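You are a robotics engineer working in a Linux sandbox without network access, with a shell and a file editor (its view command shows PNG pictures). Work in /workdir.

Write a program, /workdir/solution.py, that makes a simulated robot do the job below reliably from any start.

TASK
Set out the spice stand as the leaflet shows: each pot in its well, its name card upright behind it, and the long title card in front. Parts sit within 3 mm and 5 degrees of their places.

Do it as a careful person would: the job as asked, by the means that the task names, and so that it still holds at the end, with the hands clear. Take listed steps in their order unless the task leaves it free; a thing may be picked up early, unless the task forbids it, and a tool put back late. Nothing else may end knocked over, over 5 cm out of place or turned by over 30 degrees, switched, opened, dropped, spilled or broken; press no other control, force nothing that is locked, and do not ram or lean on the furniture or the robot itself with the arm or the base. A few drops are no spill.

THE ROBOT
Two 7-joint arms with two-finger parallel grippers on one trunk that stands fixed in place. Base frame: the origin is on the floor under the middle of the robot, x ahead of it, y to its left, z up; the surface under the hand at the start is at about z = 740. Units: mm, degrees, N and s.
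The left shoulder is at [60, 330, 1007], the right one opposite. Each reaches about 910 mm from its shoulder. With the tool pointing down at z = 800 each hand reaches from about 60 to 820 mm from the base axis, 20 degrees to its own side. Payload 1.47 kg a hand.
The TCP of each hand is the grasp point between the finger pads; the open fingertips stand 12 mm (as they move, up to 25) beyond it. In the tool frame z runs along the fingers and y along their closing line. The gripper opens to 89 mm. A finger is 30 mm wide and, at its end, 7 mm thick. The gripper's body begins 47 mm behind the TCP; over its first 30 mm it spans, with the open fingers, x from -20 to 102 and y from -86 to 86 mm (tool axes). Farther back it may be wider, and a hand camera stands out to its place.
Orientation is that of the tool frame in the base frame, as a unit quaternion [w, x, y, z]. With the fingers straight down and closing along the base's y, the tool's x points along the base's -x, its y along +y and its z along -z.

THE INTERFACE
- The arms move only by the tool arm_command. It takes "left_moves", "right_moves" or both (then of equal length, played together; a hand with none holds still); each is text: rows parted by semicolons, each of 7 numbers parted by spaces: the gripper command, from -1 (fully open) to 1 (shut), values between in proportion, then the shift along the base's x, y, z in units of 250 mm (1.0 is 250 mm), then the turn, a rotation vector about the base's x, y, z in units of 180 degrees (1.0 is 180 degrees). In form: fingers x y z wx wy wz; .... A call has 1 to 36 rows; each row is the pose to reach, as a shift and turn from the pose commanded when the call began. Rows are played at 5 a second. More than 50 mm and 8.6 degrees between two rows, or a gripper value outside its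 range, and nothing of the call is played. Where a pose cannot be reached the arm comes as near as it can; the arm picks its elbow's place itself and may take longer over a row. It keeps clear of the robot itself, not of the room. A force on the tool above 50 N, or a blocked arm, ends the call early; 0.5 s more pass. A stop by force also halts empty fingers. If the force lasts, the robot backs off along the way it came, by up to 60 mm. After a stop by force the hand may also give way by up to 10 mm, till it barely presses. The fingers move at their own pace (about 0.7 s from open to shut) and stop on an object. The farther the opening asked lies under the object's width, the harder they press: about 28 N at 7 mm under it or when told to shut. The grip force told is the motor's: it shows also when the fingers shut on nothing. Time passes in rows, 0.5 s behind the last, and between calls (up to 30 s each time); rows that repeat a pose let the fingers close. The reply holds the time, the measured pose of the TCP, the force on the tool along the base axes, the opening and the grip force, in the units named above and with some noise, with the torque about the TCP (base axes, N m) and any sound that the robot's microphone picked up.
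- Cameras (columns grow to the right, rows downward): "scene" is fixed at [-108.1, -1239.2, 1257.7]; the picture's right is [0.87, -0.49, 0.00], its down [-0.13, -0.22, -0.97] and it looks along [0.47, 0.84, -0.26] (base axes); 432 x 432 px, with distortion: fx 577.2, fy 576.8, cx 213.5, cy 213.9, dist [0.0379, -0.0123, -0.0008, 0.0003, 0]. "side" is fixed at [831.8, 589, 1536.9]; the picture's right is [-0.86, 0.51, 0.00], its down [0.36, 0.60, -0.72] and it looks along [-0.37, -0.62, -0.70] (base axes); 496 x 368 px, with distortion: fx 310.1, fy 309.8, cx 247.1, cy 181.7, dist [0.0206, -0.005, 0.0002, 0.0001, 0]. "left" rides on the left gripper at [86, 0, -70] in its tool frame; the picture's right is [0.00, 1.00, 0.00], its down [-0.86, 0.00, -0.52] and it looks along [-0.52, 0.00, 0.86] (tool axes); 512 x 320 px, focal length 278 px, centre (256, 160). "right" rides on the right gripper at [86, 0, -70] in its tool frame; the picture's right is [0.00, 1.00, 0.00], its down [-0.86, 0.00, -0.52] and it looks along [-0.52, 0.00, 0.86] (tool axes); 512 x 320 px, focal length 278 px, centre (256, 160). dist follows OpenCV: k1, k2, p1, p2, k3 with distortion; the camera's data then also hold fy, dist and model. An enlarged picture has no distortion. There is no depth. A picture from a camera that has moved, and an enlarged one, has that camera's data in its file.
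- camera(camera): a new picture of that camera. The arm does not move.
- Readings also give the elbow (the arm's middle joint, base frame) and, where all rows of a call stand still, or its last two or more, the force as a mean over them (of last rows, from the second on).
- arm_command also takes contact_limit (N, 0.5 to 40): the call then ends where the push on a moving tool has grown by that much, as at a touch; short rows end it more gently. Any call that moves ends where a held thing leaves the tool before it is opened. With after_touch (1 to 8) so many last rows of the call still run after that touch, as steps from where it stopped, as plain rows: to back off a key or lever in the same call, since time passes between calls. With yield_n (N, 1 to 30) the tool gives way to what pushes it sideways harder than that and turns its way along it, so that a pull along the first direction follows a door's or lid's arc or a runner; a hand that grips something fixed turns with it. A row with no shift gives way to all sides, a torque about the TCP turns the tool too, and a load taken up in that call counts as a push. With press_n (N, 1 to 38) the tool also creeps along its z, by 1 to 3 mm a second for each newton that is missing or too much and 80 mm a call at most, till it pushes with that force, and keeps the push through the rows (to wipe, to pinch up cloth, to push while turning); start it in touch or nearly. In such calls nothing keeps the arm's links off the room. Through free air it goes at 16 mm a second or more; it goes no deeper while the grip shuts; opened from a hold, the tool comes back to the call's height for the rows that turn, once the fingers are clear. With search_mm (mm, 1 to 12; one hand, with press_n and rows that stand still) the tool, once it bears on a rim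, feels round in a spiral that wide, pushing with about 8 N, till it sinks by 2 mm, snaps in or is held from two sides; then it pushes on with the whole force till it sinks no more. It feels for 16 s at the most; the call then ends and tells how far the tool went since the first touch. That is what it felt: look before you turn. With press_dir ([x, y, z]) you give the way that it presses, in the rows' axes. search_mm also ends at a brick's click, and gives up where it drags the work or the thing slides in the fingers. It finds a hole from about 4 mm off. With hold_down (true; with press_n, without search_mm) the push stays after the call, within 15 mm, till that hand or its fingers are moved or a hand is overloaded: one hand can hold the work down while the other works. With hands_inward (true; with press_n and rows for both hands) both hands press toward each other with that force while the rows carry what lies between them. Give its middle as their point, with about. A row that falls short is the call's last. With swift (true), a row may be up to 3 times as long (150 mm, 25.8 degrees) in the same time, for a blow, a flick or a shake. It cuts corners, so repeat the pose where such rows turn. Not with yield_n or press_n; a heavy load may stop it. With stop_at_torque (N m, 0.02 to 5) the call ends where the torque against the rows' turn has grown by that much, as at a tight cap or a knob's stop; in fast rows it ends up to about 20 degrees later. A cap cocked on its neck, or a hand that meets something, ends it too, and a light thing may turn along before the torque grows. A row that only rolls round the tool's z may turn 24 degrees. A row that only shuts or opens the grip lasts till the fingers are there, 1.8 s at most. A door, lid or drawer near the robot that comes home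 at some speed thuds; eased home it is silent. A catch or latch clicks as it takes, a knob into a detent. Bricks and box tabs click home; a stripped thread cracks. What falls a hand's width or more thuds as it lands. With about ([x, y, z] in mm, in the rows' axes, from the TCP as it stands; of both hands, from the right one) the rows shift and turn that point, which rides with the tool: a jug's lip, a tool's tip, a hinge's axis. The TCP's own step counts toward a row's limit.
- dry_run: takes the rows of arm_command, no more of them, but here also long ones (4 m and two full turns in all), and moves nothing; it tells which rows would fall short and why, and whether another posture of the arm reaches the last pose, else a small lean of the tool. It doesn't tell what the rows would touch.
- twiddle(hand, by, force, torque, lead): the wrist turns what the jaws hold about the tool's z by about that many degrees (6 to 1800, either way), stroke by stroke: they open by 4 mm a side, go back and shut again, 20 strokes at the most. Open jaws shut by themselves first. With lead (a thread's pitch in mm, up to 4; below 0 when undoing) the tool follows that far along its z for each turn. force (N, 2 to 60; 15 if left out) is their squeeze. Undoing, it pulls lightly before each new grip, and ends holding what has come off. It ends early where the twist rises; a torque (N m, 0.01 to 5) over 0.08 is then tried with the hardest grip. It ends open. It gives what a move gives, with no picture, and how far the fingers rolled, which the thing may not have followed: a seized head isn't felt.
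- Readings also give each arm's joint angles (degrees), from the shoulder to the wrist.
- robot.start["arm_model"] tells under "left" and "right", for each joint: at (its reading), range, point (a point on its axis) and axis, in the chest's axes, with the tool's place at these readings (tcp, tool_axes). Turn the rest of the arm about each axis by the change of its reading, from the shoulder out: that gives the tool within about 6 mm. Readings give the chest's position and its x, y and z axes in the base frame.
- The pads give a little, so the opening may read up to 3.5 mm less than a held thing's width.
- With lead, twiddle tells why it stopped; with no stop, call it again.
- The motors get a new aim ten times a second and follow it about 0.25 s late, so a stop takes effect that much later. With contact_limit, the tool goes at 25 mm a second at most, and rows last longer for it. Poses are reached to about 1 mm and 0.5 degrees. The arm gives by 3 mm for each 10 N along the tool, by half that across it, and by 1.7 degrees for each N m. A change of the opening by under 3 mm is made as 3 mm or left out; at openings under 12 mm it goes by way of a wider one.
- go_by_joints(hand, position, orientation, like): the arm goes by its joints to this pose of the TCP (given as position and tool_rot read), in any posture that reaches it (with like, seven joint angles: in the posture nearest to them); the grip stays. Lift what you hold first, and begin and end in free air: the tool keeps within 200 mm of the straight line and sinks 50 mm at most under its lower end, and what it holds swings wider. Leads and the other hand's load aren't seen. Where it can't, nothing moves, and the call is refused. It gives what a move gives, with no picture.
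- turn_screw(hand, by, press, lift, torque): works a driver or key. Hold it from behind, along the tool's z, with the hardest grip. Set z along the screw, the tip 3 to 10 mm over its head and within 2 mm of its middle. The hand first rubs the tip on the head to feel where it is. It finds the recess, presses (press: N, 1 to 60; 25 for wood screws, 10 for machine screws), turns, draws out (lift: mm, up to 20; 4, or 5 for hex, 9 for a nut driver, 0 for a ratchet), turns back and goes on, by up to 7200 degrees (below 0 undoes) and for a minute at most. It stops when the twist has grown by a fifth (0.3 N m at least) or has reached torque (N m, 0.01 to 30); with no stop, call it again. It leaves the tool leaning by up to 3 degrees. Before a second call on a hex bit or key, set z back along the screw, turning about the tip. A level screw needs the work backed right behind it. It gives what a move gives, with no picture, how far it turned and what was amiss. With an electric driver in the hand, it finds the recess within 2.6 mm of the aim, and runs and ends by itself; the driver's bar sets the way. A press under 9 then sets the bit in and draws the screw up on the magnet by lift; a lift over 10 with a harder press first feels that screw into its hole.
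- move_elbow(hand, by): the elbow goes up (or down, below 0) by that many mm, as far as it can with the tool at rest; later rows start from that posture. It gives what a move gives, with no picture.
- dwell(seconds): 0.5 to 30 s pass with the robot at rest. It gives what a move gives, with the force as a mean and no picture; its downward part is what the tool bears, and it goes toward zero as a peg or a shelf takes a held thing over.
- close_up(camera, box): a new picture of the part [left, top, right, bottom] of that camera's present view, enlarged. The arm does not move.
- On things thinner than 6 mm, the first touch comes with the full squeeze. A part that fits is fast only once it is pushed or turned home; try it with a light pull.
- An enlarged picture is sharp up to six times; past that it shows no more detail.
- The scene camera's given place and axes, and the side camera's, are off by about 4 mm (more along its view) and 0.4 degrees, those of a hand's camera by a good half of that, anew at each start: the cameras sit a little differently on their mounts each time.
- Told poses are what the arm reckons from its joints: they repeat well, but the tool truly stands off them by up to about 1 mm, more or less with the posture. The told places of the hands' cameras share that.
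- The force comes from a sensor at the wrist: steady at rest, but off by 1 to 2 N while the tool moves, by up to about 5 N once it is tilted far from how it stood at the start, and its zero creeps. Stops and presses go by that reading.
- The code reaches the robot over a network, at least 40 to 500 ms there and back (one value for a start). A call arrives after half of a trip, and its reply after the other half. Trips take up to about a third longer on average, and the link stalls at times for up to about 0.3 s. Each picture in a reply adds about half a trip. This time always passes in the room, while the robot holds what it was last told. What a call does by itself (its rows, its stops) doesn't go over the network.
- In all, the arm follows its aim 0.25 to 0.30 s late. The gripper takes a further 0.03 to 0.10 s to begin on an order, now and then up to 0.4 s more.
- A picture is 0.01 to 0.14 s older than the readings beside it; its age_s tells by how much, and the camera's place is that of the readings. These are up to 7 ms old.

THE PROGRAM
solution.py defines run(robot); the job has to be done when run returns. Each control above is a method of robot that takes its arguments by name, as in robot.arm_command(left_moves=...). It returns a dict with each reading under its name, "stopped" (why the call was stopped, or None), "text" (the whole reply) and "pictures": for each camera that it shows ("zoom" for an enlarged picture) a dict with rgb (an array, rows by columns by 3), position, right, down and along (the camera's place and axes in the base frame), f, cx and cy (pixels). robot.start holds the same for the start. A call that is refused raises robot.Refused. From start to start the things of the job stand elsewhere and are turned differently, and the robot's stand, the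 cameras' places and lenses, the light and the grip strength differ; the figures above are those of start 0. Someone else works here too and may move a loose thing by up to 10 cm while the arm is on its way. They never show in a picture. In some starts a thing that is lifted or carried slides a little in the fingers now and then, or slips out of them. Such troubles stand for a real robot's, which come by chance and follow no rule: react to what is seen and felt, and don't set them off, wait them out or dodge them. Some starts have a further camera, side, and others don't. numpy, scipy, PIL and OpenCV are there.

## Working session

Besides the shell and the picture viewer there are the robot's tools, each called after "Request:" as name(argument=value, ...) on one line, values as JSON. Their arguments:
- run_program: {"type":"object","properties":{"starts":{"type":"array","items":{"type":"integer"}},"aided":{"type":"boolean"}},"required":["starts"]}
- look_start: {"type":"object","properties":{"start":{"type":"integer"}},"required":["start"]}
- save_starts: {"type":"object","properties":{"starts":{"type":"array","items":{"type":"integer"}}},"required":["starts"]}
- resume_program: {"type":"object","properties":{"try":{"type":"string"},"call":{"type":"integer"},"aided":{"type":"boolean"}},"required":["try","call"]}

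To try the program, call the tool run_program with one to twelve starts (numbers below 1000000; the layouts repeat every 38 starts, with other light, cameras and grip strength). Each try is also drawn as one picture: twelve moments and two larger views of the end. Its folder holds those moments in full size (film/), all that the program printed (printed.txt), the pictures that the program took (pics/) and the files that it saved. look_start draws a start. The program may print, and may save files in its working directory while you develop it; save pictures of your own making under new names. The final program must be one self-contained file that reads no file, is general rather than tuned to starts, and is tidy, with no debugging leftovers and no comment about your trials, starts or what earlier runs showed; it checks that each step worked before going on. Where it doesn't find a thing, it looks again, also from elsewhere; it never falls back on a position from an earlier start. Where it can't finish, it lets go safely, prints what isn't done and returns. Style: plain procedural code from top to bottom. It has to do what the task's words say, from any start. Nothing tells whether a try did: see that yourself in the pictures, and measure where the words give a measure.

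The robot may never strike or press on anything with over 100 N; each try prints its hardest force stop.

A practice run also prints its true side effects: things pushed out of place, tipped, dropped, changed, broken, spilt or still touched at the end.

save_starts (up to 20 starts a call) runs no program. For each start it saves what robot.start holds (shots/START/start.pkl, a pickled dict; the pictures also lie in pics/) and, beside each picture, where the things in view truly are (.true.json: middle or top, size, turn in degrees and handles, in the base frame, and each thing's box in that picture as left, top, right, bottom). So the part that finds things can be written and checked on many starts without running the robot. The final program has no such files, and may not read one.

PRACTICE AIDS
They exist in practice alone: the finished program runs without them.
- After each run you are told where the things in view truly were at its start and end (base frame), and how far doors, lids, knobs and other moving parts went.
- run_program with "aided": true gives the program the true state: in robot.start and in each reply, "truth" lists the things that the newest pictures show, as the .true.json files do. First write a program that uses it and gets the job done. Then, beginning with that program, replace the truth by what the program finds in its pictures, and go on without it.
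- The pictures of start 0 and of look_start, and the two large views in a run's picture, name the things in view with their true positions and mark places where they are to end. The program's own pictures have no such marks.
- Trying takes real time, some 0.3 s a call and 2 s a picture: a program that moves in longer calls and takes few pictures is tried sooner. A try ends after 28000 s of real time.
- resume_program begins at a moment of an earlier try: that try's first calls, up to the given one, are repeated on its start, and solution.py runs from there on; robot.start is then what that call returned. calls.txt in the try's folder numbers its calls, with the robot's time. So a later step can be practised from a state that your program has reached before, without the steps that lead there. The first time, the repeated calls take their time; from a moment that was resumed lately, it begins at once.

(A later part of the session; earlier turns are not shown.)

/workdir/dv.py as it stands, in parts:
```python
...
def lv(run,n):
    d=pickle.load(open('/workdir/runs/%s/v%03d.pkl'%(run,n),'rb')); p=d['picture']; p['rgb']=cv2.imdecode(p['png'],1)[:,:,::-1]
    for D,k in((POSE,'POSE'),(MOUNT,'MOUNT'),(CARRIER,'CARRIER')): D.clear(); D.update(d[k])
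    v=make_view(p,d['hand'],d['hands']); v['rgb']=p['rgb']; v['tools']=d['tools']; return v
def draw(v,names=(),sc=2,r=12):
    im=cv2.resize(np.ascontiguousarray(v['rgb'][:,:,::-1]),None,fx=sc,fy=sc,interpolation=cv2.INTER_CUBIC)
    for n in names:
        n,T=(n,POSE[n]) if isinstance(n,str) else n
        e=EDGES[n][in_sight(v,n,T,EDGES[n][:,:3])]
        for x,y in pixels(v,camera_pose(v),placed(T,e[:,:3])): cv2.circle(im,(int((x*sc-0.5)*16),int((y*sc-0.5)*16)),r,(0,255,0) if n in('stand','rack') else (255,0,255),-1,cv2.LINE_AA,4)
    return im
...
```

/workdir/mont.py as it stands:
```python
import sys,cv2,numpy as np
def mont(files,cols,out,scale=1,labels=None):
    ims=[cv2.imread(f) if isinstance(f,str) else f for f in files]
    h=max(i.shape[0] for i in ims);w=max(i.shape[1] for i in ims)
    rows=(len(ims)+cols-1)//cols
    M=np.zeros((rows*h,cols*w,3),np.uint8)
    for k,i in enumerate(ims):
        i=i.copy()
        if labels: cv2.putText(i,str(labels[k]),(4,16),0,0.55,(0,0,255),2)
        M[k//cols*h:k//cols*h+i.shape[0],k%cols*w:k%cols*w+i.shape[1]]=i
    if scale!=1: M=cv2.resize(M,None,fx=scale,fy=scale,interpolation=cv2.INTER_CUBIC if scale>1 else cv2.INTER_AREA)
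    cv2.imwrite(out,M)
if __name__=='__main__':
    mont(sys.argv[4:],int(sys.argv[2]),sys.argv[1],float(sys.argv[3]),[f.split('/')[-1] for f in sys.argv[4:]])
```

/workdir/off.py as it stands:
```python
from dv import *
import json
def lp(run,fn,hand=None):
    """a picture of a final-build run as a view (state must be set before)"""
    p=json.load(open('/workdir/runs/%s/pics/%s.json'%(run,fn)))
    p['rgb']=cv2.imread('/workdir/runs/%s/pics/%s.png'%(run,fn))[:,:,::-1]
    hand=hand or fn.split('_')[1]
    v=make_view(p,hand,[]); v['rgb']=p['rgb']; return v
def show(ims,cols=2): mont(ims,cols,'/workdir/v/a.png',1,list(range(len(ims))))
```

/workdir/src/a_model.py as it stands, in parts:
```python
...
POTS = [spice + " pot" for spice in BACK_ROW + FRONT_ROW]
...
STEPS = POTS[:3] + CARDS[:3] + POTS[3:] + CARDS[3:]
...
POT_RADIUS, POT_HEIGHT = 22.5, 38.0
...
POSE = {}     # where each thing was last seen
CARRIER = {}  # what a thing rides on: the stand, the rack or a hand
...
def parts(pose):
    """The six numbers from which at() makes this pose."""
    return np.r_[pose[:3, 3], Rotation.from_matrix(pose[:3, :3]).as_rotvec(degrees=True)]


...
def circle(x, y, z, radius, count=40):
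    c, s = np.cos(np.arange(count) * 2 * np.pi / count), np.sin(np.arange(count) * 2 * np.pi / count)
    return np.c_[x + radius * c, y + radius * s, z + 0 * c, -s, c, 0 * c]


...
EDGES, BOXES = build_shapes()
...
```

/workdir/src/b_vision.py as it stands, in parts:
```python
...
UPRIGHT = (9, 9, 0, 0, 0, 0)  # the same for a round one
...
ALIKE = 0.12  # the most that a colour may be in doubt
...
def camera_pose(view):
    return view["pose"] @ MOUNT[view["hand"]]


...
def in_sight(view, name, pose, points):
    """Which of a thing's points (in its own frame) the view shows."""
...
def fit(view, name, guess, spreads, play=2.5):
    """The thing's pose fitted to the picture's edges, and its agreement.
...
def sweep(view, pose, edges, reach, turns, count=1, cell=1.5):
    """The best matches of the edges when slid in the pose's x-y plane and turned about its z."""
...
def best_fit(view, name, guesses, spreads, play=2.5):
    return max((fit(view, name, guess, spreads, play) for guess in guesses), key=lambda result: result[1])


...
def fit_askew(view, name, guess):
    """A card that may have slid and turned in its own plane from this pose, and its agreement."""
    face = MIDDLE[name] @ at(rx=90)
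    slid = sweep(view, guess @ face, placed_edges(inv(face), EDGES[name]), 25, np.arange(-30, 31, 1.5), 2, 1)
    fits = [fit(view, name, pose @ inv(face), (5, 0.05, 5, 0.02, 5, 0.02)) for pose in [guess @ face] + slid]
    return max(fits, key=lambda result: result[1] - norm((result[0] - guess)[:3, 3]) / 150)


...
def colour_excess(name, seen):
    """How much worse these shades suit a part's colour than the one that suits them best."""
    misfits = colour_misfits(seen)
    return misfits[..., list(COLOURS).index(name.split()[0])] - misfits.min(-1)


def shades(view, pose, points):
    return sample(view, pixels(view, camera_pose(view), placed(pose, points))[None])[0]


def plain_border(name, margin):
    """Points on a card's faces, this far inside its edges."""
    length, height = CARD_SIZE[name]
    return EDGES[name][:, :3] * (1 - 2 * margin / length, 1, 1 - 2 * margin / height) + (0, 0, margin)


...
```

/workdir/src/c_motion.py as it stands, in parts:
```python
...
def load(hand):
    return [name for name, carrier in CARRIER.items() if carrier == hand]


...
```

View /workdir/v/a.png

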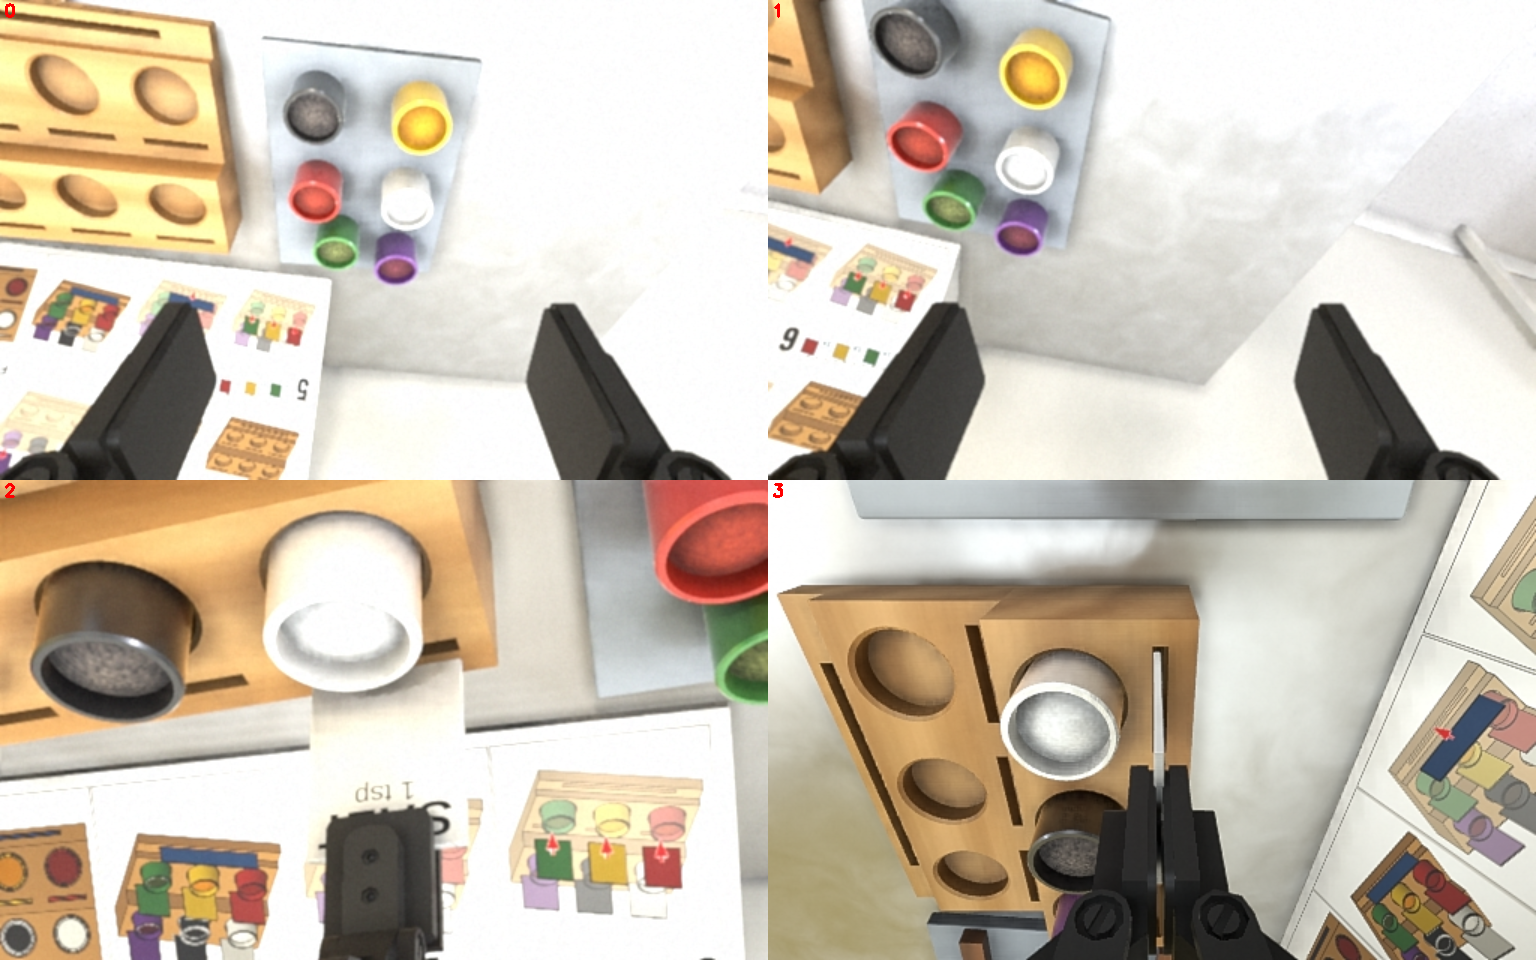

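```bash
cd /workdir && cat > o10.py <<'E'
from dv import *
import os
R={}
for run in sorted(os.listdir('runs')):
    fs=sorted(glob.glob('runs/%s/v???.pkl'%run))
    st=run.split('start')[-1]
    if len(fs)<12 or int(run[:3])<30: continue
    if st not in R or len(fs)>R[st][1]: R[st]=(run,len(fs))
print(len(R))
pts=np.array([(x,y,z) for y,z in ((42,56),(-43,30),(60,56),(-25,30)) for x in (-37,37,-105,105)],float)
out={}
for st,(run,n) in R.items():
    W={'left':[],'right':[]}
    for k in range(2,min(n,45)):
        try: v=lv(run,k)
        except Exception as e: continue
        if 'stand' not in POSE: continue
        p=pts[in_sight(v,'stand',POSE['stand'],pts)]
        if len(p)>6: W[v['hand']].append(np.median(shades(v,POSE['stand'],p),0))
    out[run]=W
    print(run,' | '.join('%s %s sd %.2f (%d)'%(h,(np.exp(np.median(w,0))-25).round().astype(int),np.std(np.mean(w,1)),len(w)) for h,w in W.items() if w))
pickle.dump(R,open('devruns.pkl','wb'))
E
python3 o10.py 2>&1 | tail -70
```

```text
68
060_start1 left [167 129  82] sd 0.06 (9) | right [174 129  82] sd 0.07 (10)
034_start6 left [198 145  87] sd 0.07 (8) | right [227 171 107] sd 0.09 (4)
060_start10 left [165 126  82] sd 0.09 (6) | right [184 140  94] sd 0.04 (7)
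059_start12 left [175 133  90] sd 0.16 (13) | right [207 158 107] sd 0.08 (8)
061_start13 left [175 129  85] sd 0.04 (10) | right [192 150 100] sd 0.08 (7)
061_start14 left [193 143  94] sd 0.10 (9) | right [200 154 101] sd 0.06 (12)
061_start15 left [167 124  79] sd 0.16 (11) | right [170 124  75] sd 0.05 (12)
061_start16 left [204 154 108] sd 0.02 (8) | right [226 163 111] sd 0.04 (6)
041_start18 left [137 106  74] sd 0.04 (7)
061_start19 left [181 136  87] sd 0.13 (10) | right [229 163  99] sd 0.03 (11)
059_start2 left [207 154 100] sd 0.09 (11) | right [188 142  93] sd 0.05 (9)
059_start3 left [171 131  84] sd 0.12 (14) | right [195 148  91] sd 0.04 (10)
062_start33 left [197 145  89] sd 0.12 (9) | right [194 135  79] sd 0.08 (12)
060_start4 left [191 135  78] sd 0.09 (13) | right [191 143  90] sd 0.04 (10)
061_start21 left [179 137  95] sd 0.16 (15) | right [202 154 102] sd 0.05 (9)
045_start23 left [180 146 102] sd 0.09 (26) | right [198 143  91] sd 0.06 (9)
045_start25 left [179 131  91] sd 0.09 (13) | right [184 137  96] sd 0.09 (12)
062_start26 left [215 152  98] sd 0.05 (8) | right [187 140  96] sd 0.03 (9)
062_start27 left [195 142  99] sd 0.16 (9) | right [199 153 102] sd 0.07 (9)
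062_start28 left [179 138  91] sd 0.11 (13) | right [181 147  96] sd 0.08 (9)
062_start29 left [167 130  86] sd 0.12 (15) | right [204 166 113] sd 0.06 (11)
062_start30 left [175 132  88] sd 0.07 (6) | right [198 154 106] sd 0.06 (12)
063_start34 left [181 137  89] sd 0.16 (12) | right [183 142  91] sd 0.07 (9)
063_start35 left [172 132  86] sd 0.14 (13) | right [172 135  89] sd 0.03 (6)
063_start37 left [191 151 105] sd 0.11 (11) | right [164 122  84] sd 0.09 (11)
045_start38 left [155 113  69] sd 0.15 (15) | right [184 132  83] sd 0.08 (11)
048_start100 left [202 152 102] sd 0.16 (13) | right [216 158 102] sd 0.06 (8)
048_start101 left [146 107  69] sd 0.13 (13) | right [186 137  87] sd 0.06 (12)
048_start102 left [184 144 100] sd 0.12 (11) | right [164 124  80] sd 0.06 (10)
051_start103 left [155 112  70] sd 0.18 (11) | right [181 133  89] sd 0.07 (9)
048_start104 left [153 114  70] sd 0.20 (16) | right [198 150 101] sd 0.04 (7)
048_start105 left [159 115  72] sd 0.13 (16) | right [180 139  92] sd 0.06 (9)
048_start106 left [180 134  83] sd 0.13 (9) | right [235 163  97] sd 0.05 (12)
048_start107 left [163 120  78] sd 0.12 (13) | right [189 143  99] sd 0.08 (10)
048_start108 left [168 137  99] sd 0.08 (8) | right [171 133  88] sd 0.07 (10)
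048_start109 left [178 138  93] sd 0.15 (11) | right [202 157 105] sd 0.10 (10)
048_start110 left [173 130  87] sd 0.14 (11) | right [196 155 103] sd 0.10 (10)
048_start111 left [155 116  73] sd 0.18 (16) | right [213 169 111] sd 0.06 (8)
051_start210 left [156 115  71] sd 0.12 (15) | right [183 137  88] sd 0.03 (12)
054_start300 left [162 123  83] sd 0.17 (11) | right [171 130  89] sd 0.09 (9)
054_start301 left [166 128  90] sd 0.14 (13) | right [188 139  91] sd 0.05 (6)
054_start302 left [173 127  81] sd 0.08 (14) | right [215 140  88] sd 0.06 (10)
054_start303 left [178 134  88] sd 0.08 (9) | right [199 148  97] sd 0.05 (12)
054_start304 left [143 113  78] sd 0.10 (16) | right [172 130  92] sd 0.06 (10)
054_start305 left [169 134  89] sd 0.09 (10) | right [161 122  80] sd 0.06 (12)
054_start306 left [179 133  86] sd 0.05 (9) | right [196 146  91] sd 0.05 (17)
054_start307 left [167 121  79] sd 0.08 (12) | right [148 110  73] sd 0.05 (11)
054_start308 left [194 140  84] sd 0.11 (13) | right [171 132  85] sd 0.06 (9)
054_start309 left [186 140  93] sd 0.08 (13) | right [205 148  95] sd 0.05 (10)
054_start310 left [156 113  76] sd 0.16 (15) | right [188 146  96] sd 0.04 (6)
054_start311 left [166 124  84] sd 0.09 (12) | right [185 133  86] sd 0.05 (10)
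060_start11 left [179 129  83] sd 0.12 (15) | right [186 131  90] sd 0.10 (11)
059_start5 left [173 123  77] sd 0.13 (15) | right [180 127  80] sd 0.06 (10)
059_start7 left [162 119  76] sd 0.05 (10) | right [170 130  89] sd 0.07 (7)
059_start8 left [193 145 100] sd 0.19 (12) | right [206 156 103] sd 0.06 (8)
060_start9 left [165 119  77] sd 0.11 (10) | right [188 135  89] sd 0.08 (10)
061_start17 left [199 148  94] sd 0.10 (9) | right [204 150  98] sd 0.04 (11)
061_start20 left [172 121  74] sd 0.14 (12) | right [174 122  74] sd 0.05 (12)
061_start22 left [173 130  90] sd 0.21 (11) | right [173 135  94] sd 0.11 (10)
061_start24 left [181 132  83] sd 0.11 (9) | right [179 131  82] sd 0.09 (11)
062_start31 left [196 152  98] sd 0.13 (11) | right [179 134  84] sd 0.05 (10)
062_start32 left [191 137  89] sd 0.05 (9) | right [193 145  87] sd 0.08 (9)
063_start0 left [186 138  85] sd 0.13 (14) | right [211 153  96] sd 0.08 (12)
063_start36 left [180 135  84] sd 0.09 (13) | right [163 123  82] sd 0.05 (9)
067_start427 left [254 219 143] sd 0.07 (17) | right [226 178 115] sd 0.08 (11)
067_start430 left [189 144  97] sd 0.06 (12) | right [223 148  94] sd 0.07 (9)
067_start431 left [133  95  60] sd 0.16 (12) | right [173 127  84] sd 0.06 (7)
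067_start434 left [187 142  93] sd 0.08 (14) | right [172 131  87] sd 0.04 (10)
```

Request:
save_starts(starts=[1000,1001,1002,1003,1004,1005,1006,1007,1008,1009,1010,1011,1012,1013,1014,1015,1016,1017,1018,1019])

```text
shots/1000: start.pkl, pics/000_scene.true.json, pics/000_right.true.json, pics/000_left.true.json, pics/000_side.true.json
shots/1001: start.pkl, pics/000_scene.true.json, pics/000_right.true.json, pics/000_left.true.json, pics/000_side.true.json
shots/1002: start.pkl, pics/000_scene.true.json, pics/000_right.true.json, pics/000_left.true.json, pics/000_side.true.json
shots/1003: start.pkl, pics/000_scene.true.json, pics/000_right.true.json, pics/000_left.true.json, pics/000_side.true.json
shots/1004: start.pkl, pics/000_scene.true.json, pics/000_right.true.json, pics/000_left.true.json, pics/000_side.true.json
shots/1005: start.pkl, pics/000_scene.true.json, pics/000_right.true.json, pics/000_left.true.json, pics/000_side.true.json
shots/1006: start.pkl, pics/000_scene.true.json, pics/000_right.true.json, pics/000_left.true.json, pics/000_side.true.json
shots/1007: start.pkl, pics/000_scene.true.json, pics/000_right.true.json, pics/000_left.true.json, pics/000_side.true.json
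shots/1008: start.pkl, pics/000_scene.true.json, pics/000_right.true.json, pics/000_left.true.json, pics/000_side.true.json
shots/1009: start.pkl, pics/000_scene.true.json, pics/000_right.true.json, pics/000_left.true.json, pics/000_side.true.json
shots/1010: start.pkl, pics/000_scene.true.json, pics/000_right.true.json, pics/000_left.true.json, pics/000_side.true.json
shots/1011: start.pkl, pics/000_scene.true.json, pics/000_right.true.json, pics/000_left.true.json, pics/000_side.true.json
shots/1012: start.pkl, pics/000_scene.true.json, pics/000_right.true.json, pics/000_left.true.json, pics/000_side.true.json
shots/1013: start.pkl, pics/000_scene.true.json, pics/000_right.true.json, pics/000_left.true.json, pics/000_side.true.json
shots/1014: start.pkl, pics/000_scene.true.json, pics/000_right.true.json, pics/000_left.true.json, pics/000_side.true.json
shots/1015: start.pkl, pics/000_scene.true.json, pics/000_right.true.json, pics/000_left.true.json, pics/000_side.true.json
shots/1016: start.pkl, pics/000_scene.true.json, pics/000_right.true.json, pics/000_left.true.json, pics/000_side.true.json
shots/1017: start.pkl, pics/000_scene.true.json, pics/000_right.true.json, pics/000_left.true.json, pics/000_side.true.json
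shots/1018: start.pkl, pics/000_scene.true.json, pics/000_right.true.json, pics/000_left.true.json, pics/000_side.true.json
shots/1019: start.pkl, pics/000_scene.true.json, pics/000_right.true.json, pics/000_left.true.json, pics/000_side.true.json
```

```bash
cd /workdir; ls shots | tr '\n' ' '; ls shots/1000 shots/1000/pics; cat e22.txt; df -h /workdir | tail -1
```

```text
0 1 10 1000 1001 1002 1003 1004 1005 1006 1007 1008 1009 1010 1011 1012 1013 1014 1015 1016 1017 1018 1019 11 12 13 14 15 16 17 18 19 2 20 21 22 23 24 25 26 27 28 29 3 30 31 32 33 34 35 36 37 4 5 6 7 8 9 shots/1000:
pics
start.pkl

shots/1000/pics:
000_left.json
000_left.png
000_left.true.json
000_right.json
000_right.png
000_right.true.json
000_scene.json
000_scene.png
000_scene.true.json
000_side.json
000_side.png
000_side.true.json
/dev/vda        252G  9.1G   73G  12% /
```

```bash
cd /workdir && cat > o11.py <<'E'
import glob,cv2,numpy as np
from mont import mont
S={}
for f in glob.glob('shots/*/pics/000_left.png')+glob.glob('runs/*/pics/000_left.png'):
    st=f.split('/')[1].split('start')[-1]
    if f.startswith('runs') and int(f.split('/')[1][:3]) in (68,69,70,71): continue
    S.setdefault(st,f)
rows=[]
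for st,f in S.items():
    for h in ('left','right'):
        im=cv2.imread(f.replace('left',h))
        if im is None: continue
        g=im.mean(2); fing=np.median(np.r_[g[270:300,110:130].ravel(),g[270:300,382:402].ravel()])
        lap=cv2.Laplacian(g.astype(np.float32),cv2.CV_32F); 
        rows.append((st,h,g.mean(),(g>250).mean(),fing,np.median(np.abs(lap)),np.percentile(np.abs(lap),99.5),f.replace('left',h)))
print(len(rows))
for k,n in ((2,'mean'),(3,'sat'),(4,'finger'),(5,'noise'),(6,'sharp')):
    r=sorted(rows,key=lambda r:r[k]); print(n,'pct',np.percentile([x[k] for x in r],[5,25,50,75,95]).round(2)); print('  low',[(x[0]+x[1][0],round(float(x[k]),2)) for x in r[:6]]); print('  high',[(x[0]+x[1][0],round(float(x[k]),2)) for x in r[-8:]])
r=sorted(rows,key=lambda r:r[2]); sel=r[:4]+r[-8:]
mont([cv2.resize(cv2.imread(x[7]),None,fx=0.75,fy=0.75) for x in sel],4,'v/a.png',1,[x[0]+x[1][0] for x in sel])
E
python3 o11.py
```

```text
264
mean pct [110.57 125.87 133.88 142.8  158.36]
  low [('38l', 96.65), ('34r', 100.96), ('420l', 101.36), ('410l', 101.99), ('414r', 104.15), ('27r', 105.0)]
  high [('19r', 161.24), ('427r', 164.46), ('201l', 165.46), ('12l', 166.16), ('100l', 172.81), ('400l', 182.41), ('207l', 183.96), ('427l', 197.18)]
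sat pct [0.   0.   0.01 0.04 0.09]
  low [('1009l', 0.0), ('23l', 0.0), ('1019r', 0.0), ('5l', 0.0), ('27r', 0.0), ('21r', 0.0)]
  high [('1010r', 0.11), ('110r', 0.12), ('19r', 0.12), ('415l', 0.14), ('427r', 0.18), ('400l', 0.18), ('427l', 0.19), ('207l', 0.23)]
finger pct [22.67 27.25 30.33 34.21 40.95]
  low [('38l', 17.33), ('27r', 19.33), ('308r', 19.67), ('401l', 20.0), ('410l', 20.0), ('420l', 20.33)]
  high [('100l', 42.83), ('1010r', 43.0), ('100r', 43.0), ('1002r', 43.33), ('207l', 44.33), ('400l', 46.0), ('19r', 46.67), ('427l', 53.0)]
noise pct [1.67 2.33 3.   4.   5.33]
  low [('1004l', 1.67), ('1018l', 1.67), ('1l', 1.67), ('210l', 1.67), ('7l', 1.67), ('12r', 1.67)]
  high [('306r', 5.33), ('13r', 5.33), ('1010r', 5.33), ('301l', 5.67), ('402r', 5.67), ('415r', 5.67), ('211l', 5.67), ('200r', 5.67)]
sharp pct [ 32.87  56.25  82.5  123.33 222.15]
  low [('202l', 24.0), ('7l', 26.0), ('413l', 26.67), ('23l', 27.67), ('101r', 28.0), ('1016l', 29.0)]
  high [('100r', 243.6), ('1000r', 247.33), ('13r', 249.0), ('406r', 256.33), ('1007r', 261.33), ('407r', 266.67), ('1001r', 271.27), ('201r', 271.33)]
```

View /workdir/v/a.png

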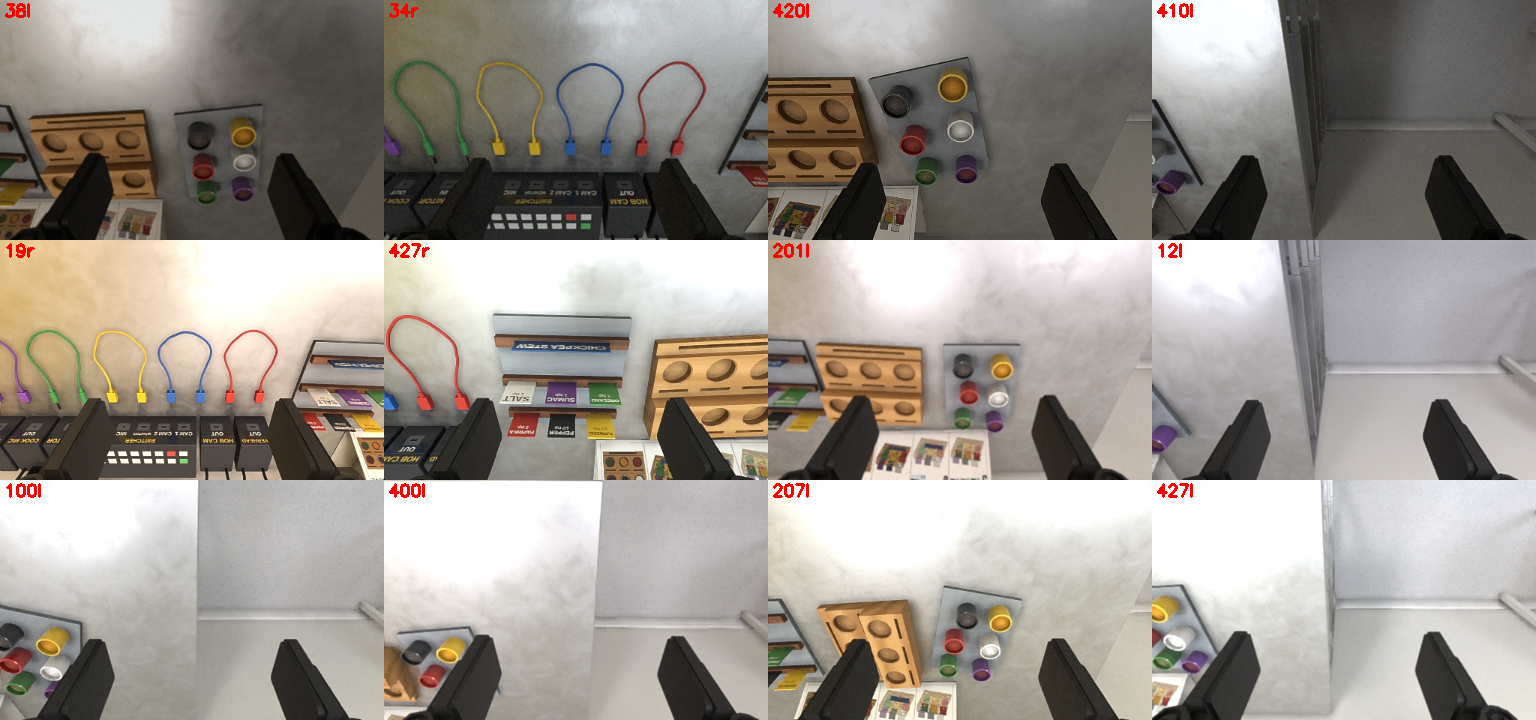

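```bash
cd /workdir && cat e22.txt; cat > o12.py <<'E'
from dv import *
from multiprocessing import Pool
cv2.setNumThreads(1)
R=pickle.load(open('devruns.pkl','rb'))
pts=np.array([(x,y,z) for y,z in ((42,56),(-43,30),(60,56),(-25,30)) for x in (-37,37,-105,105)],float)
def tone(rgb,k):
    rgb=np.asarray(rgb,np.float32); return cv2.GaussianBlur(np.log(rgb+25)+k*((rgb-190).clip(0)/65)**2,(0,0),0.8)
def one(a):
    run,n=a; out=[]; wood={}
    for k in range(2,min(n,60)):
        try: v=lv(run,k)
        except Exception: continue
        if 'stand' not in POSE: continue
        ims=[tone(v['rgb'],x) for x in (0,0.35,0.7)]
        p=pts[in_sight(v,'stand',POSE['stand'],pts)]
        w=[np.median(shades(dict(v,image=i),POSE['stand'],p),0) for i in ims] if len(p)>6 else None
        if w is not None: out.append((run,k,v['hand'],'wood',None,w,0))
        for name in STEPS:
            if name not in POSE: continue
            P=POSE[name]; d=norm(P[:3,3]-camera_pose(v)[:3,3])
            if name in POTS: points = np.vstack([circle(0, 0, POT_HEIGHT, 20.7), circle(0, 0, 28, POT_RADIUS)])[:, :3]
            else: points = np.vstack([plain_border(name, margin) for margin in (3.5, 8)])
            s=in_sight(v,name,P,points)
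            if s.mean()<(0.5 if name in POTS else 0.25) or d>450: continue
            sp=UPRIGHT if name in POTS else (1.2,0.5,0.7,1.5,0.7,0.2)
            if name[:4] in ('salt','pepp'): q=[fit(dict(v,image=i),name,P,sp)[1] for i in ims]
            else: q=[fit(dict(v,image=ims[0]),name,P,sp)[1]]*3
            out.append((run,k,v['hand'],name,q,[np.median(shades(dict(v,image=i),P,points[s]),0) for i in ims],CARRIER.get(name)))
    return out
with Pool(2) as P: O=sum(P.map(one,list(R.values())),[])
pickle.dump(O,open('o12.pkl','wb')); print(len(O))
E
time python3 o12.py
```

```text
12512
real	6m6.461s
user	5m41.695s
sys	0m11.187s
```

```bash
cd /workdir && cat e22.txt; cat > o13.py <<'E'
from dv import *
O=pickle.load(open('o12.pkl','rb'))
for n in ('salt pot','salt card','pepper pot','pepper card'):
    q=np.array([o[4] for o in O if o[3]==n and o[0]!='067_start427' and max(o[4])>0.45]); q2=np.array([o[4] for o in O if o[3]==n and o[0]=='067_start427'])
    print(n,len(q),[np.percentile(q[:,i],[1,5,25,50]).round(2).tolist() for i in range(3)],'427',[np.percentile(q2[:,i],[10,50,90]).round(2).tolist() for i in range(3)])
for i in (0,1,2):
  W={}; Wv={}
  for o in O:
    if o[3]=='wood': W.setdefault((o[0],o[2]),[]).append(o[5][i]); Wv[o[0],o[1]]=o[5][i]
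  W={k:np.mean(w[:3],0) for k,w in W.items()}; W0=np.median(list(W.values()),0); print('tone',i,'wood',np.exp(W0)-25)
  for g in (0,0.5,1):
    res=[]
    for n in STEPS:
        D=[o for o in O if o[3]==n and max(o[4])>0.65 and (o[0],o[2]) in W]
        c=np.array([o[5][i]-g*(W[o[0],o[2]]-W0) for o in D]); e=colour_excess(n,c)
        res.append('%s %.1f/%.1f sd%.2f'%(n[:4]+n.split()[1][0],100*(e>0).mean(),100*(e>ALIKE).mean(),c.mean(1).std()))
    print('  g',g,' '.join(r for r in res if r[:4] in('salt','pepp') or '0.0/0.0' not in r))
E
python3 o13.py
```

```text
salt pot 1073 [[0.52, 0.75, 0.9, 0.95], [0.55, 0.76, 0.92, 0.96], [0.56, 0.76, 0.92, 0.96]] 427 [[0.49, 0.83, 0.97], [0.52, 0.85, 0.98], [0.55, 0.85, 0.98]]
salt card 561 [[0.44, 0.54, 0.64, 0.74], [0.46, 0.54, 0.66, 0.76], [0.4, 0.54, 0.65, 0.76]] 427 [[0.34, 0.58, 0.92], [0.38, 0.65, 0.95], [0.37, 0.69, 0.96]]
pepper pot 1414 [[0.59, 0.68, 0.78, 0.85], [0.59, 0.68, 0.78, 0.85], [0.59, 0.68, 0.78, 0.85]] 427 [[0.66, 0.88, 0.92], [0.66, 0.87, 0.92], [0.67, 0.86, 0.92]]
pepper card 700 [[0.56, 0.68, 0.8, 0.89], [0.56, 0.68, 0.8, 0.89], [0.56, 0.68, 0.8, 0.89]] 427 [[0.79, 0.84, 0.91], [0.8, 0.84, 0.9], [0.79, 0.84, 0.9]]
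tone 0 wood [190.76 144.6   94.36]
  g 0 saltp 0.9/0.2 sd0.16 peppp 10.2/2.8 sd0.18 sumap 5.1/0.2 sd0.13 saltc 9.3/2.9 sd0.21 peppc 0.6/0.3 sd0.13 sumac 4.2/0.8 sd0.19 paprp 11.1/3.2 sd0.18 turmp 35.2/17.4 sd0.18 oregp 1.8/0.1 sd0.16 paprc 2.0/0.4 sd0.16 turmc 0.2/0.0 sd0.15 oregc 1.3/0.3 sd0.16 titlc 22.2/9.7 sd0.17
  g 0.5 saltp 1.6/0.2 sd0.16 peppp 8.3/2.9 sd0.18 sumap 3.9/0.2 sd0.12 saltc 8.4/2.9 sd0.20 peppc 0.6/0.1 sd0.12 sumac 4.0/0.8 sd0.18 paprp 9.6/3.1 sd0.17 turmp 34.2/17.0 sd0.17 oregp 1.7/0.1 sd0.15 paprc 2.0/0.2 sd0.15 turmc 0.2/0.0 sd0.15 oregc 1.5/0.2 sd0.15 titlc 20.8/6.5 sd0.16
  g 1 saltp 1.6/0.8 sd0.17 peppp 8.5/2.7 sd0.18 sumap 4.3/0.2 sd0.12 saltc 8.8/2.7 sd0.20 peppc 0.4/0.1 sd0.13 sumac 3.9/1.0 sd0.18 paprp 10.2/3.3 sd0.17 turmp 34.0/16.5 sd0.16 oregp 1.5/0.1 sd0.15 paprc 2.6/0.2 sd0.15 turmc 0.2/0.0 sd0.15 oregc 1.3/0.2 sd0.15 titlc 20.1/3.7 sd0.16
tone 1 wood [194.07 144.6   94.36]
  g 0 saltp 2.1/0.2 sd0.24 peppp 10.3/3.0 sd0.19 sumap 4.9/0.1 sd0.13 saltc 9.7/2.7 sd0.22 peppc 0.6/0.3 sd0.13 sumac 4.2/0.8 sd0.19 paprp 9.8/2.0 sd0.19 turmp 26.9/13.8 sd0.21 oregp 1.7/0.0 sd0.16 paprc 2.0/0.4 sd0.16 turmc 0.2/0.0 sd0.16 oregc 1.3/0.3 sd0.16 titlc 22.6/9.7 sd0.17
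  g 0.5 saltp 1.9/0.2 sd0.23 peppp 8.3/2.9 sd0.18 sumap 4.2/0.1 sd0.12 saltc 7.7/2.5 sd0.21 peppc 0.6/0.1 sd0.12 sumac 4.0/0.8 sd0.18 paprp 9.3/2.1 sd0.18 turmp 27.2/12.7 sd0.19 oregp 1.6/0.0 sd0.15 paprc 2.2/0.4 sd0.15 turmc 0.2/0.0 sd0.15 oregc 1.3/0.2 sd0.15 titlc 19.6/6.0 sd0.16
  g 1 saltp 1.8/0.9 sd0.23 peppp 7.7/2.6 sd0.18 sumap 4.5/0.1 sd0.12 saltc 8.6/2.5 sd0.21 peppc 0.4/0.1 sd0.13 sumac 4.0/0.8 sd0.18 paprp 10.4/2.4 sd0.18 turmp 29.1/12.7 sd0.19 oregp 2.8/0.0 sd0.16 paprc 2.9/0.7 sd0.15 turmc 0.2/0.0 sd0.16 oregc 1.5/0.2 sd0.15 titlc 18.0/4.2 sd0.16
tone 2 wood [196.52 144.6   94.36]
  g 0 saltp 5.6/1.7 sd0.32 peppp 10.3/3.2 sd0.19 sumap 4.7/0.1 sd0.13 saltc 10.4/4.1 sd0.23 peppc 0.6/0.3 sd0.13 sumac 4.2/0.8 sd0.19 paprp 8.5/1.3 sd0.20 turmp 24.2/11.6 sd0.24 oregp 1.7/0.0 sd0.17 paprc 1.8/0.2 sd0.17 turmc 0.2/0.0 sd0.18 oregc 1.3/0.3 sd0.16 titlc 22.6/9.7 sd0.17
  g 0.5 saltp 3.9/0.7 sd0.31 peppp 8.0/2.9 sd0.18 sumap 4.7/0.1 sd0.12 saltc 9.0/2.3 sd0.23 peppc 0.4/0.1 sd0.12 sumac 4.4/0.8 sd0.18 paprp 9.5/1.7 sd0.19 turmp 24.3/10.9 sd0.22 oregp 1.7/0.0 sd0.15 paprc 2.6/0.6 sd0.15 turmc 0.2/0.0 sd0.16 oregc 1.5/0.2 sd0.15 titlc 19.4/5.5 sd0.16
  g 1 saltp 3.1/1.1 sd0.31 peppp 8.2/2.6 sd0.19 sumap 6.2/0.1 sd0.13 saltc 8.8/2.0 sd0.23 peppc 0.6/0.1 sd0.13 sumac 5.6/1.0 sd0.18 paprp 13.3/2.8 sd0.19 turmp 25.7/10.8 sd0.22 oregp 2.9/1.3 sd0.16 paprc 3.5/1.1 sd0.16 turmc 0.2/0.0 sd0.17 oregc 1.7/0.2 sd0.16 titlc 19.4/4.2 sd0.16
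```

```bash
cd /workdir && cat e22.txt; grep -n -E "HELD|PART|Trouble|POTS|SITS" runs/067_start427/log.txt | cut -c1-200 | tail -32; cat > o14.py <<'E'
from dv import *
import os,re
run='067_start427'; ims=[]
for f in sorted(glob.glob('runs/%s/v???.pkl'%run)):
    k=int(f[-7:-4]); v=lv(run,k)
    if v['f']>300 and CARRIER.get('salt card')=='right':
        name='salt card'
        guesses = [POSE["stand"]] + sweep(v, POSE["stand"], EDGES["stand"], 8, [0])
        pose, quality = best_fit(v, "stand", guesses, (3, 3, 1.5, 0.15, 0.15, 0.4))
        v["pose"] = POSE["stand"] @ inv(pose) @ v["pose"]
        p,q=fit_askew(v,name,POSE[name]); print(k,'%.2f'%quality,parts(inv(POSE[name])@p),'%.2f'%q)
        ims.append(draw(v,[(name,p)],1.5))
mont(ims[:2],2,'v/a.png',1,[0,1])
E
python3 o14.py
```

```text
315: 473.5 SITS v50 turmeric pot right [-0.1 -0.3 -0.2 -0.3 -0.4 -0. ] TRUE tilt 0
316: 473.5 PART oregano pot
333: 497.1 HELD oregano pot [-0.19  0.66  0.02  0.23  0.75 -0.  ]
342: 507.8 SITS v53 oregano pot right [-0.2  0.4 -0.6 -0.4 -0.1 -0. ] TRUE tilt 0
343: 507.8 PART paprika card
358: 532.5 HELD paprika card [-0.27  0.   -0.38 -0.    0.36  0.  ]
369: 546.8 SITS v57 paprika card right [-0.5 -0.   0.1 -0.2 -0.1  0.1] TRUE tilt 0
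370: 546.8 PART turmeric card
385: 567.9 HELD turmeric card [ 0.14 -0.   -0.63  0.   -0.08 -0.  ]
396: 582.2 SITS v61 turmeric card right [-0.4 -0.1  0.   0.  -0.1  0.1] TRUE tilt 0
397: 582.2 PART oregano card
412: 601.1 HELD oregano card [ 0.04 -0.    0.07 -0.   -0.31 -0.  ]
423: 615.4 SITS v65 oregano card right [-0.2 -0.1  0.  -0.2 -0.1  0.1] TRUE tilt 0
424: 615.4 PART title card
439: 636.3 HELD title card [-0.37  0.01  0.37  0.   -0.28  0.  ]
450: 650.7 SITS v69 title card right [-1.4  0.1  0.2  1.  -0.2  0. ] TRUE tilt 0
456: 658.8 SITS v70 salt pot unseen [ 0.1  0.7  0.  -0.5 -0.1 -0. ] TRUE tilt 0
458: 658.8 SITS v70 pepper pot right [ 0.2 -0.6 -0.5 -0.2 -0.1  0. ] TRUE tilt 0
460: 658.8 SITS v70 sumac pot right [ 0.  -0.1 -0.2 -0.2  0.2 -0. ] TRUE tilt 0
462: 658.8 SITS v70 salt card right [ 0.1  0.1  0.6 -1.6 -0.   0. ] TRUE tilt 0
464: 658.8 SITS v70 pepper card right [ 0.2  0.2 -0.2 -0.8  0.1  0. ] TRUE tilt 0
466: 658.8 SITS v70 sumac card right [ 0.5  0.1 -0.3 -0.1  0.3  0.1] TRUE tilt 0
468: 658.8 SITS v70 paprika pot right [ 0.  -0.2 -0.6 -0.1 -0.3 -0. ] TRUE tilt 0
470: 658.8 SITS v70 turmeric pot right [ 0.  -0.7  0.   0.2 -0.  -0. ] TRUE tilt 0
472: 658.8 SITS v70 oregano pot right [ 0.1 -0.2 -0.9 -0.5  0.2  0. ] TRUE tilt 0
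474: 658.8 SITS v70 paprika card right [ 0.4  0.2  0.1 -0.6 -0.4  0. ] TRUE tilt 0
476: 658.8 SITS v70 turmeric card right [ 0.1 -0.1  0.2  0.4  0.1  0. ] TRUE tilt 0
478: 658.8 SITS v70 oregano card right [ 0.3  0.1 -0.1 -0.   0.1  0. ] TRUE tilt 0
480: 658.8 SITS v70 title card right [ 0.5 -0.4  0.   0.2  0.1 -0. ] TRUE tilt 0
482: 658.8 PART salt pot
487: 661.9 SITS v71 salt pot unseen [ 0.1  0.7  0.  -0.5 -0.1 -0. ] TRUE tilt 0
492: 669.7 SITS v72 salt pot right [-0.1  0.3 -0.1 -0.2  0.2 -0. ] TRUE tilt 0
31 0.88 [ 0.05  0.    0.34 -0.   -0.79  0.  ] 0.48
```

View /workdir/v/a.png

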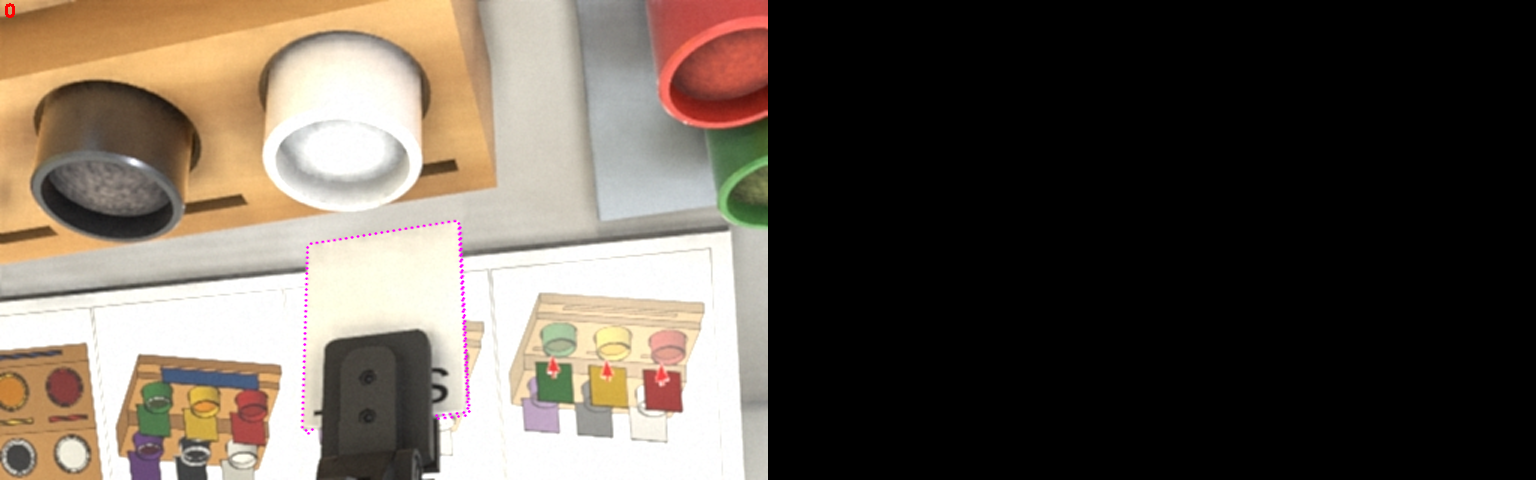

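```bash
cd /workdir && cat e22.txt; cat > o15.py <<'E'
from off import *
ims=[];name='salt card'
def tone(rgb,k):
    rgb=np.asarray(rgb,np.float32); return cv2.GaussianBlur(np.log(rgb+25)+k*((rgb-190).clip(0)/65)**2,(0,0),0.8)
for fn in ('168','180','191','203','214'):
  for k in (0,0.4,0.8):
    v0=lv('067_start427',31); v=lp('066_start427',fn+'_zoom','left'); v['hands']=v0['hands']; v['image']=tone(v['rgb'],k)
    guesses = [POSE["stand"]] + sweep(v, POSE["stand"], EDGES["stand"], 8, [0])
    pose, quality = best_fit(v, "stand", guesses, (3, 3, 1.5, 0.15, 0.15, 0.4))
    v["pose"] = POSE["stand"] @ inv(pose) @ v["pose"]
    p,q=fit_askew(v,name,POSE[name]); print(fn,k,'%.2f'%quality,parts(inv(POSE[name])@p),'%.2f'%q)
    if fn=='168': ims.append(draw(v,[(name,p)],1.5)[:,200:700])
mont(ims[:3],3,'v/a.png',1,[0,1,2])
E
python3 o15.py; grep -n -A3 -E "^(15[89]|16[0-8]) " runs/066_start427/calls.txt | cut -c1-170 | head -30
```

```text
168 0 0.83 [-1.01 -0.   -1.6  -0.    0.41 -0.  ] 0.37
168 0.4 0.85 [ -0.65   0.   -15.95   0.    -0.18   0.  ] 0.58
168 0.8 0.86 [ -0.6   0.  -15.9   0.   -0.2   0. ] 0.61
180 0 0.84 [-2.8  -0.   -6.37 -0.    2.09 -0.  ] 0.31
180 0.4 0.85 [ -2.41   0.   -15.6   -0.     0.22   0.  ] 0.51
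180 0.8 0.86 [-2.52  0.   -0.31 -0.    0.99  0.  ] 0.43
191 0 0.82 [-2.81 -0.   -1.98 -0.    2.69 -0.  ] 0.19
191 0.4 0.87 [-2.38 -0.   -1.86 -0.    1.78 -0.  ] 0.37
191 0.8 0.87 [-2.44 -0.   -1.88 -0.    1.8  -0.  ] 0.40
203 0 0.83 [-2.54 -0.   -6.34 -0.    1.99 -0.  ] 0.31
203 0.4 0.85 [-2.3   0.   -0.19  0.    1.22 -0.  ] 0.43
203 0.8 0.86 [-2.26  0.   -0.16  0.    1.14  0.  ] 0.48
214 0 0.84 [-3.17  0.   -0.27  0.    2.49  0.  ] 0.22
214 0.4 0.87 [-2.95  0.    0.01 -0.    2.02  0.  ] 0.35
214 0.8 0.87 [-3.11  0.   -5.52 -0.    1.99  0.  ] 0.41
158:158 372.3 s go_by_joints
159:159 375.0 s go_by_joints
160:160 379.6 s arm_command
161:161 379.8 s camera
162:162 388.1 s arm_command
163:163 394.5 s arm_command
164:164 396.3 s arm_command
165:165 396.5 s camera
166:166 397.0 s close_up
167:167 398.9 s arm_command
168:168 401.6 s go_by_joints
169-169 403.5 s go_by_joints
170-170 408.8 s arm_command
171-171 409.1 s camera
```

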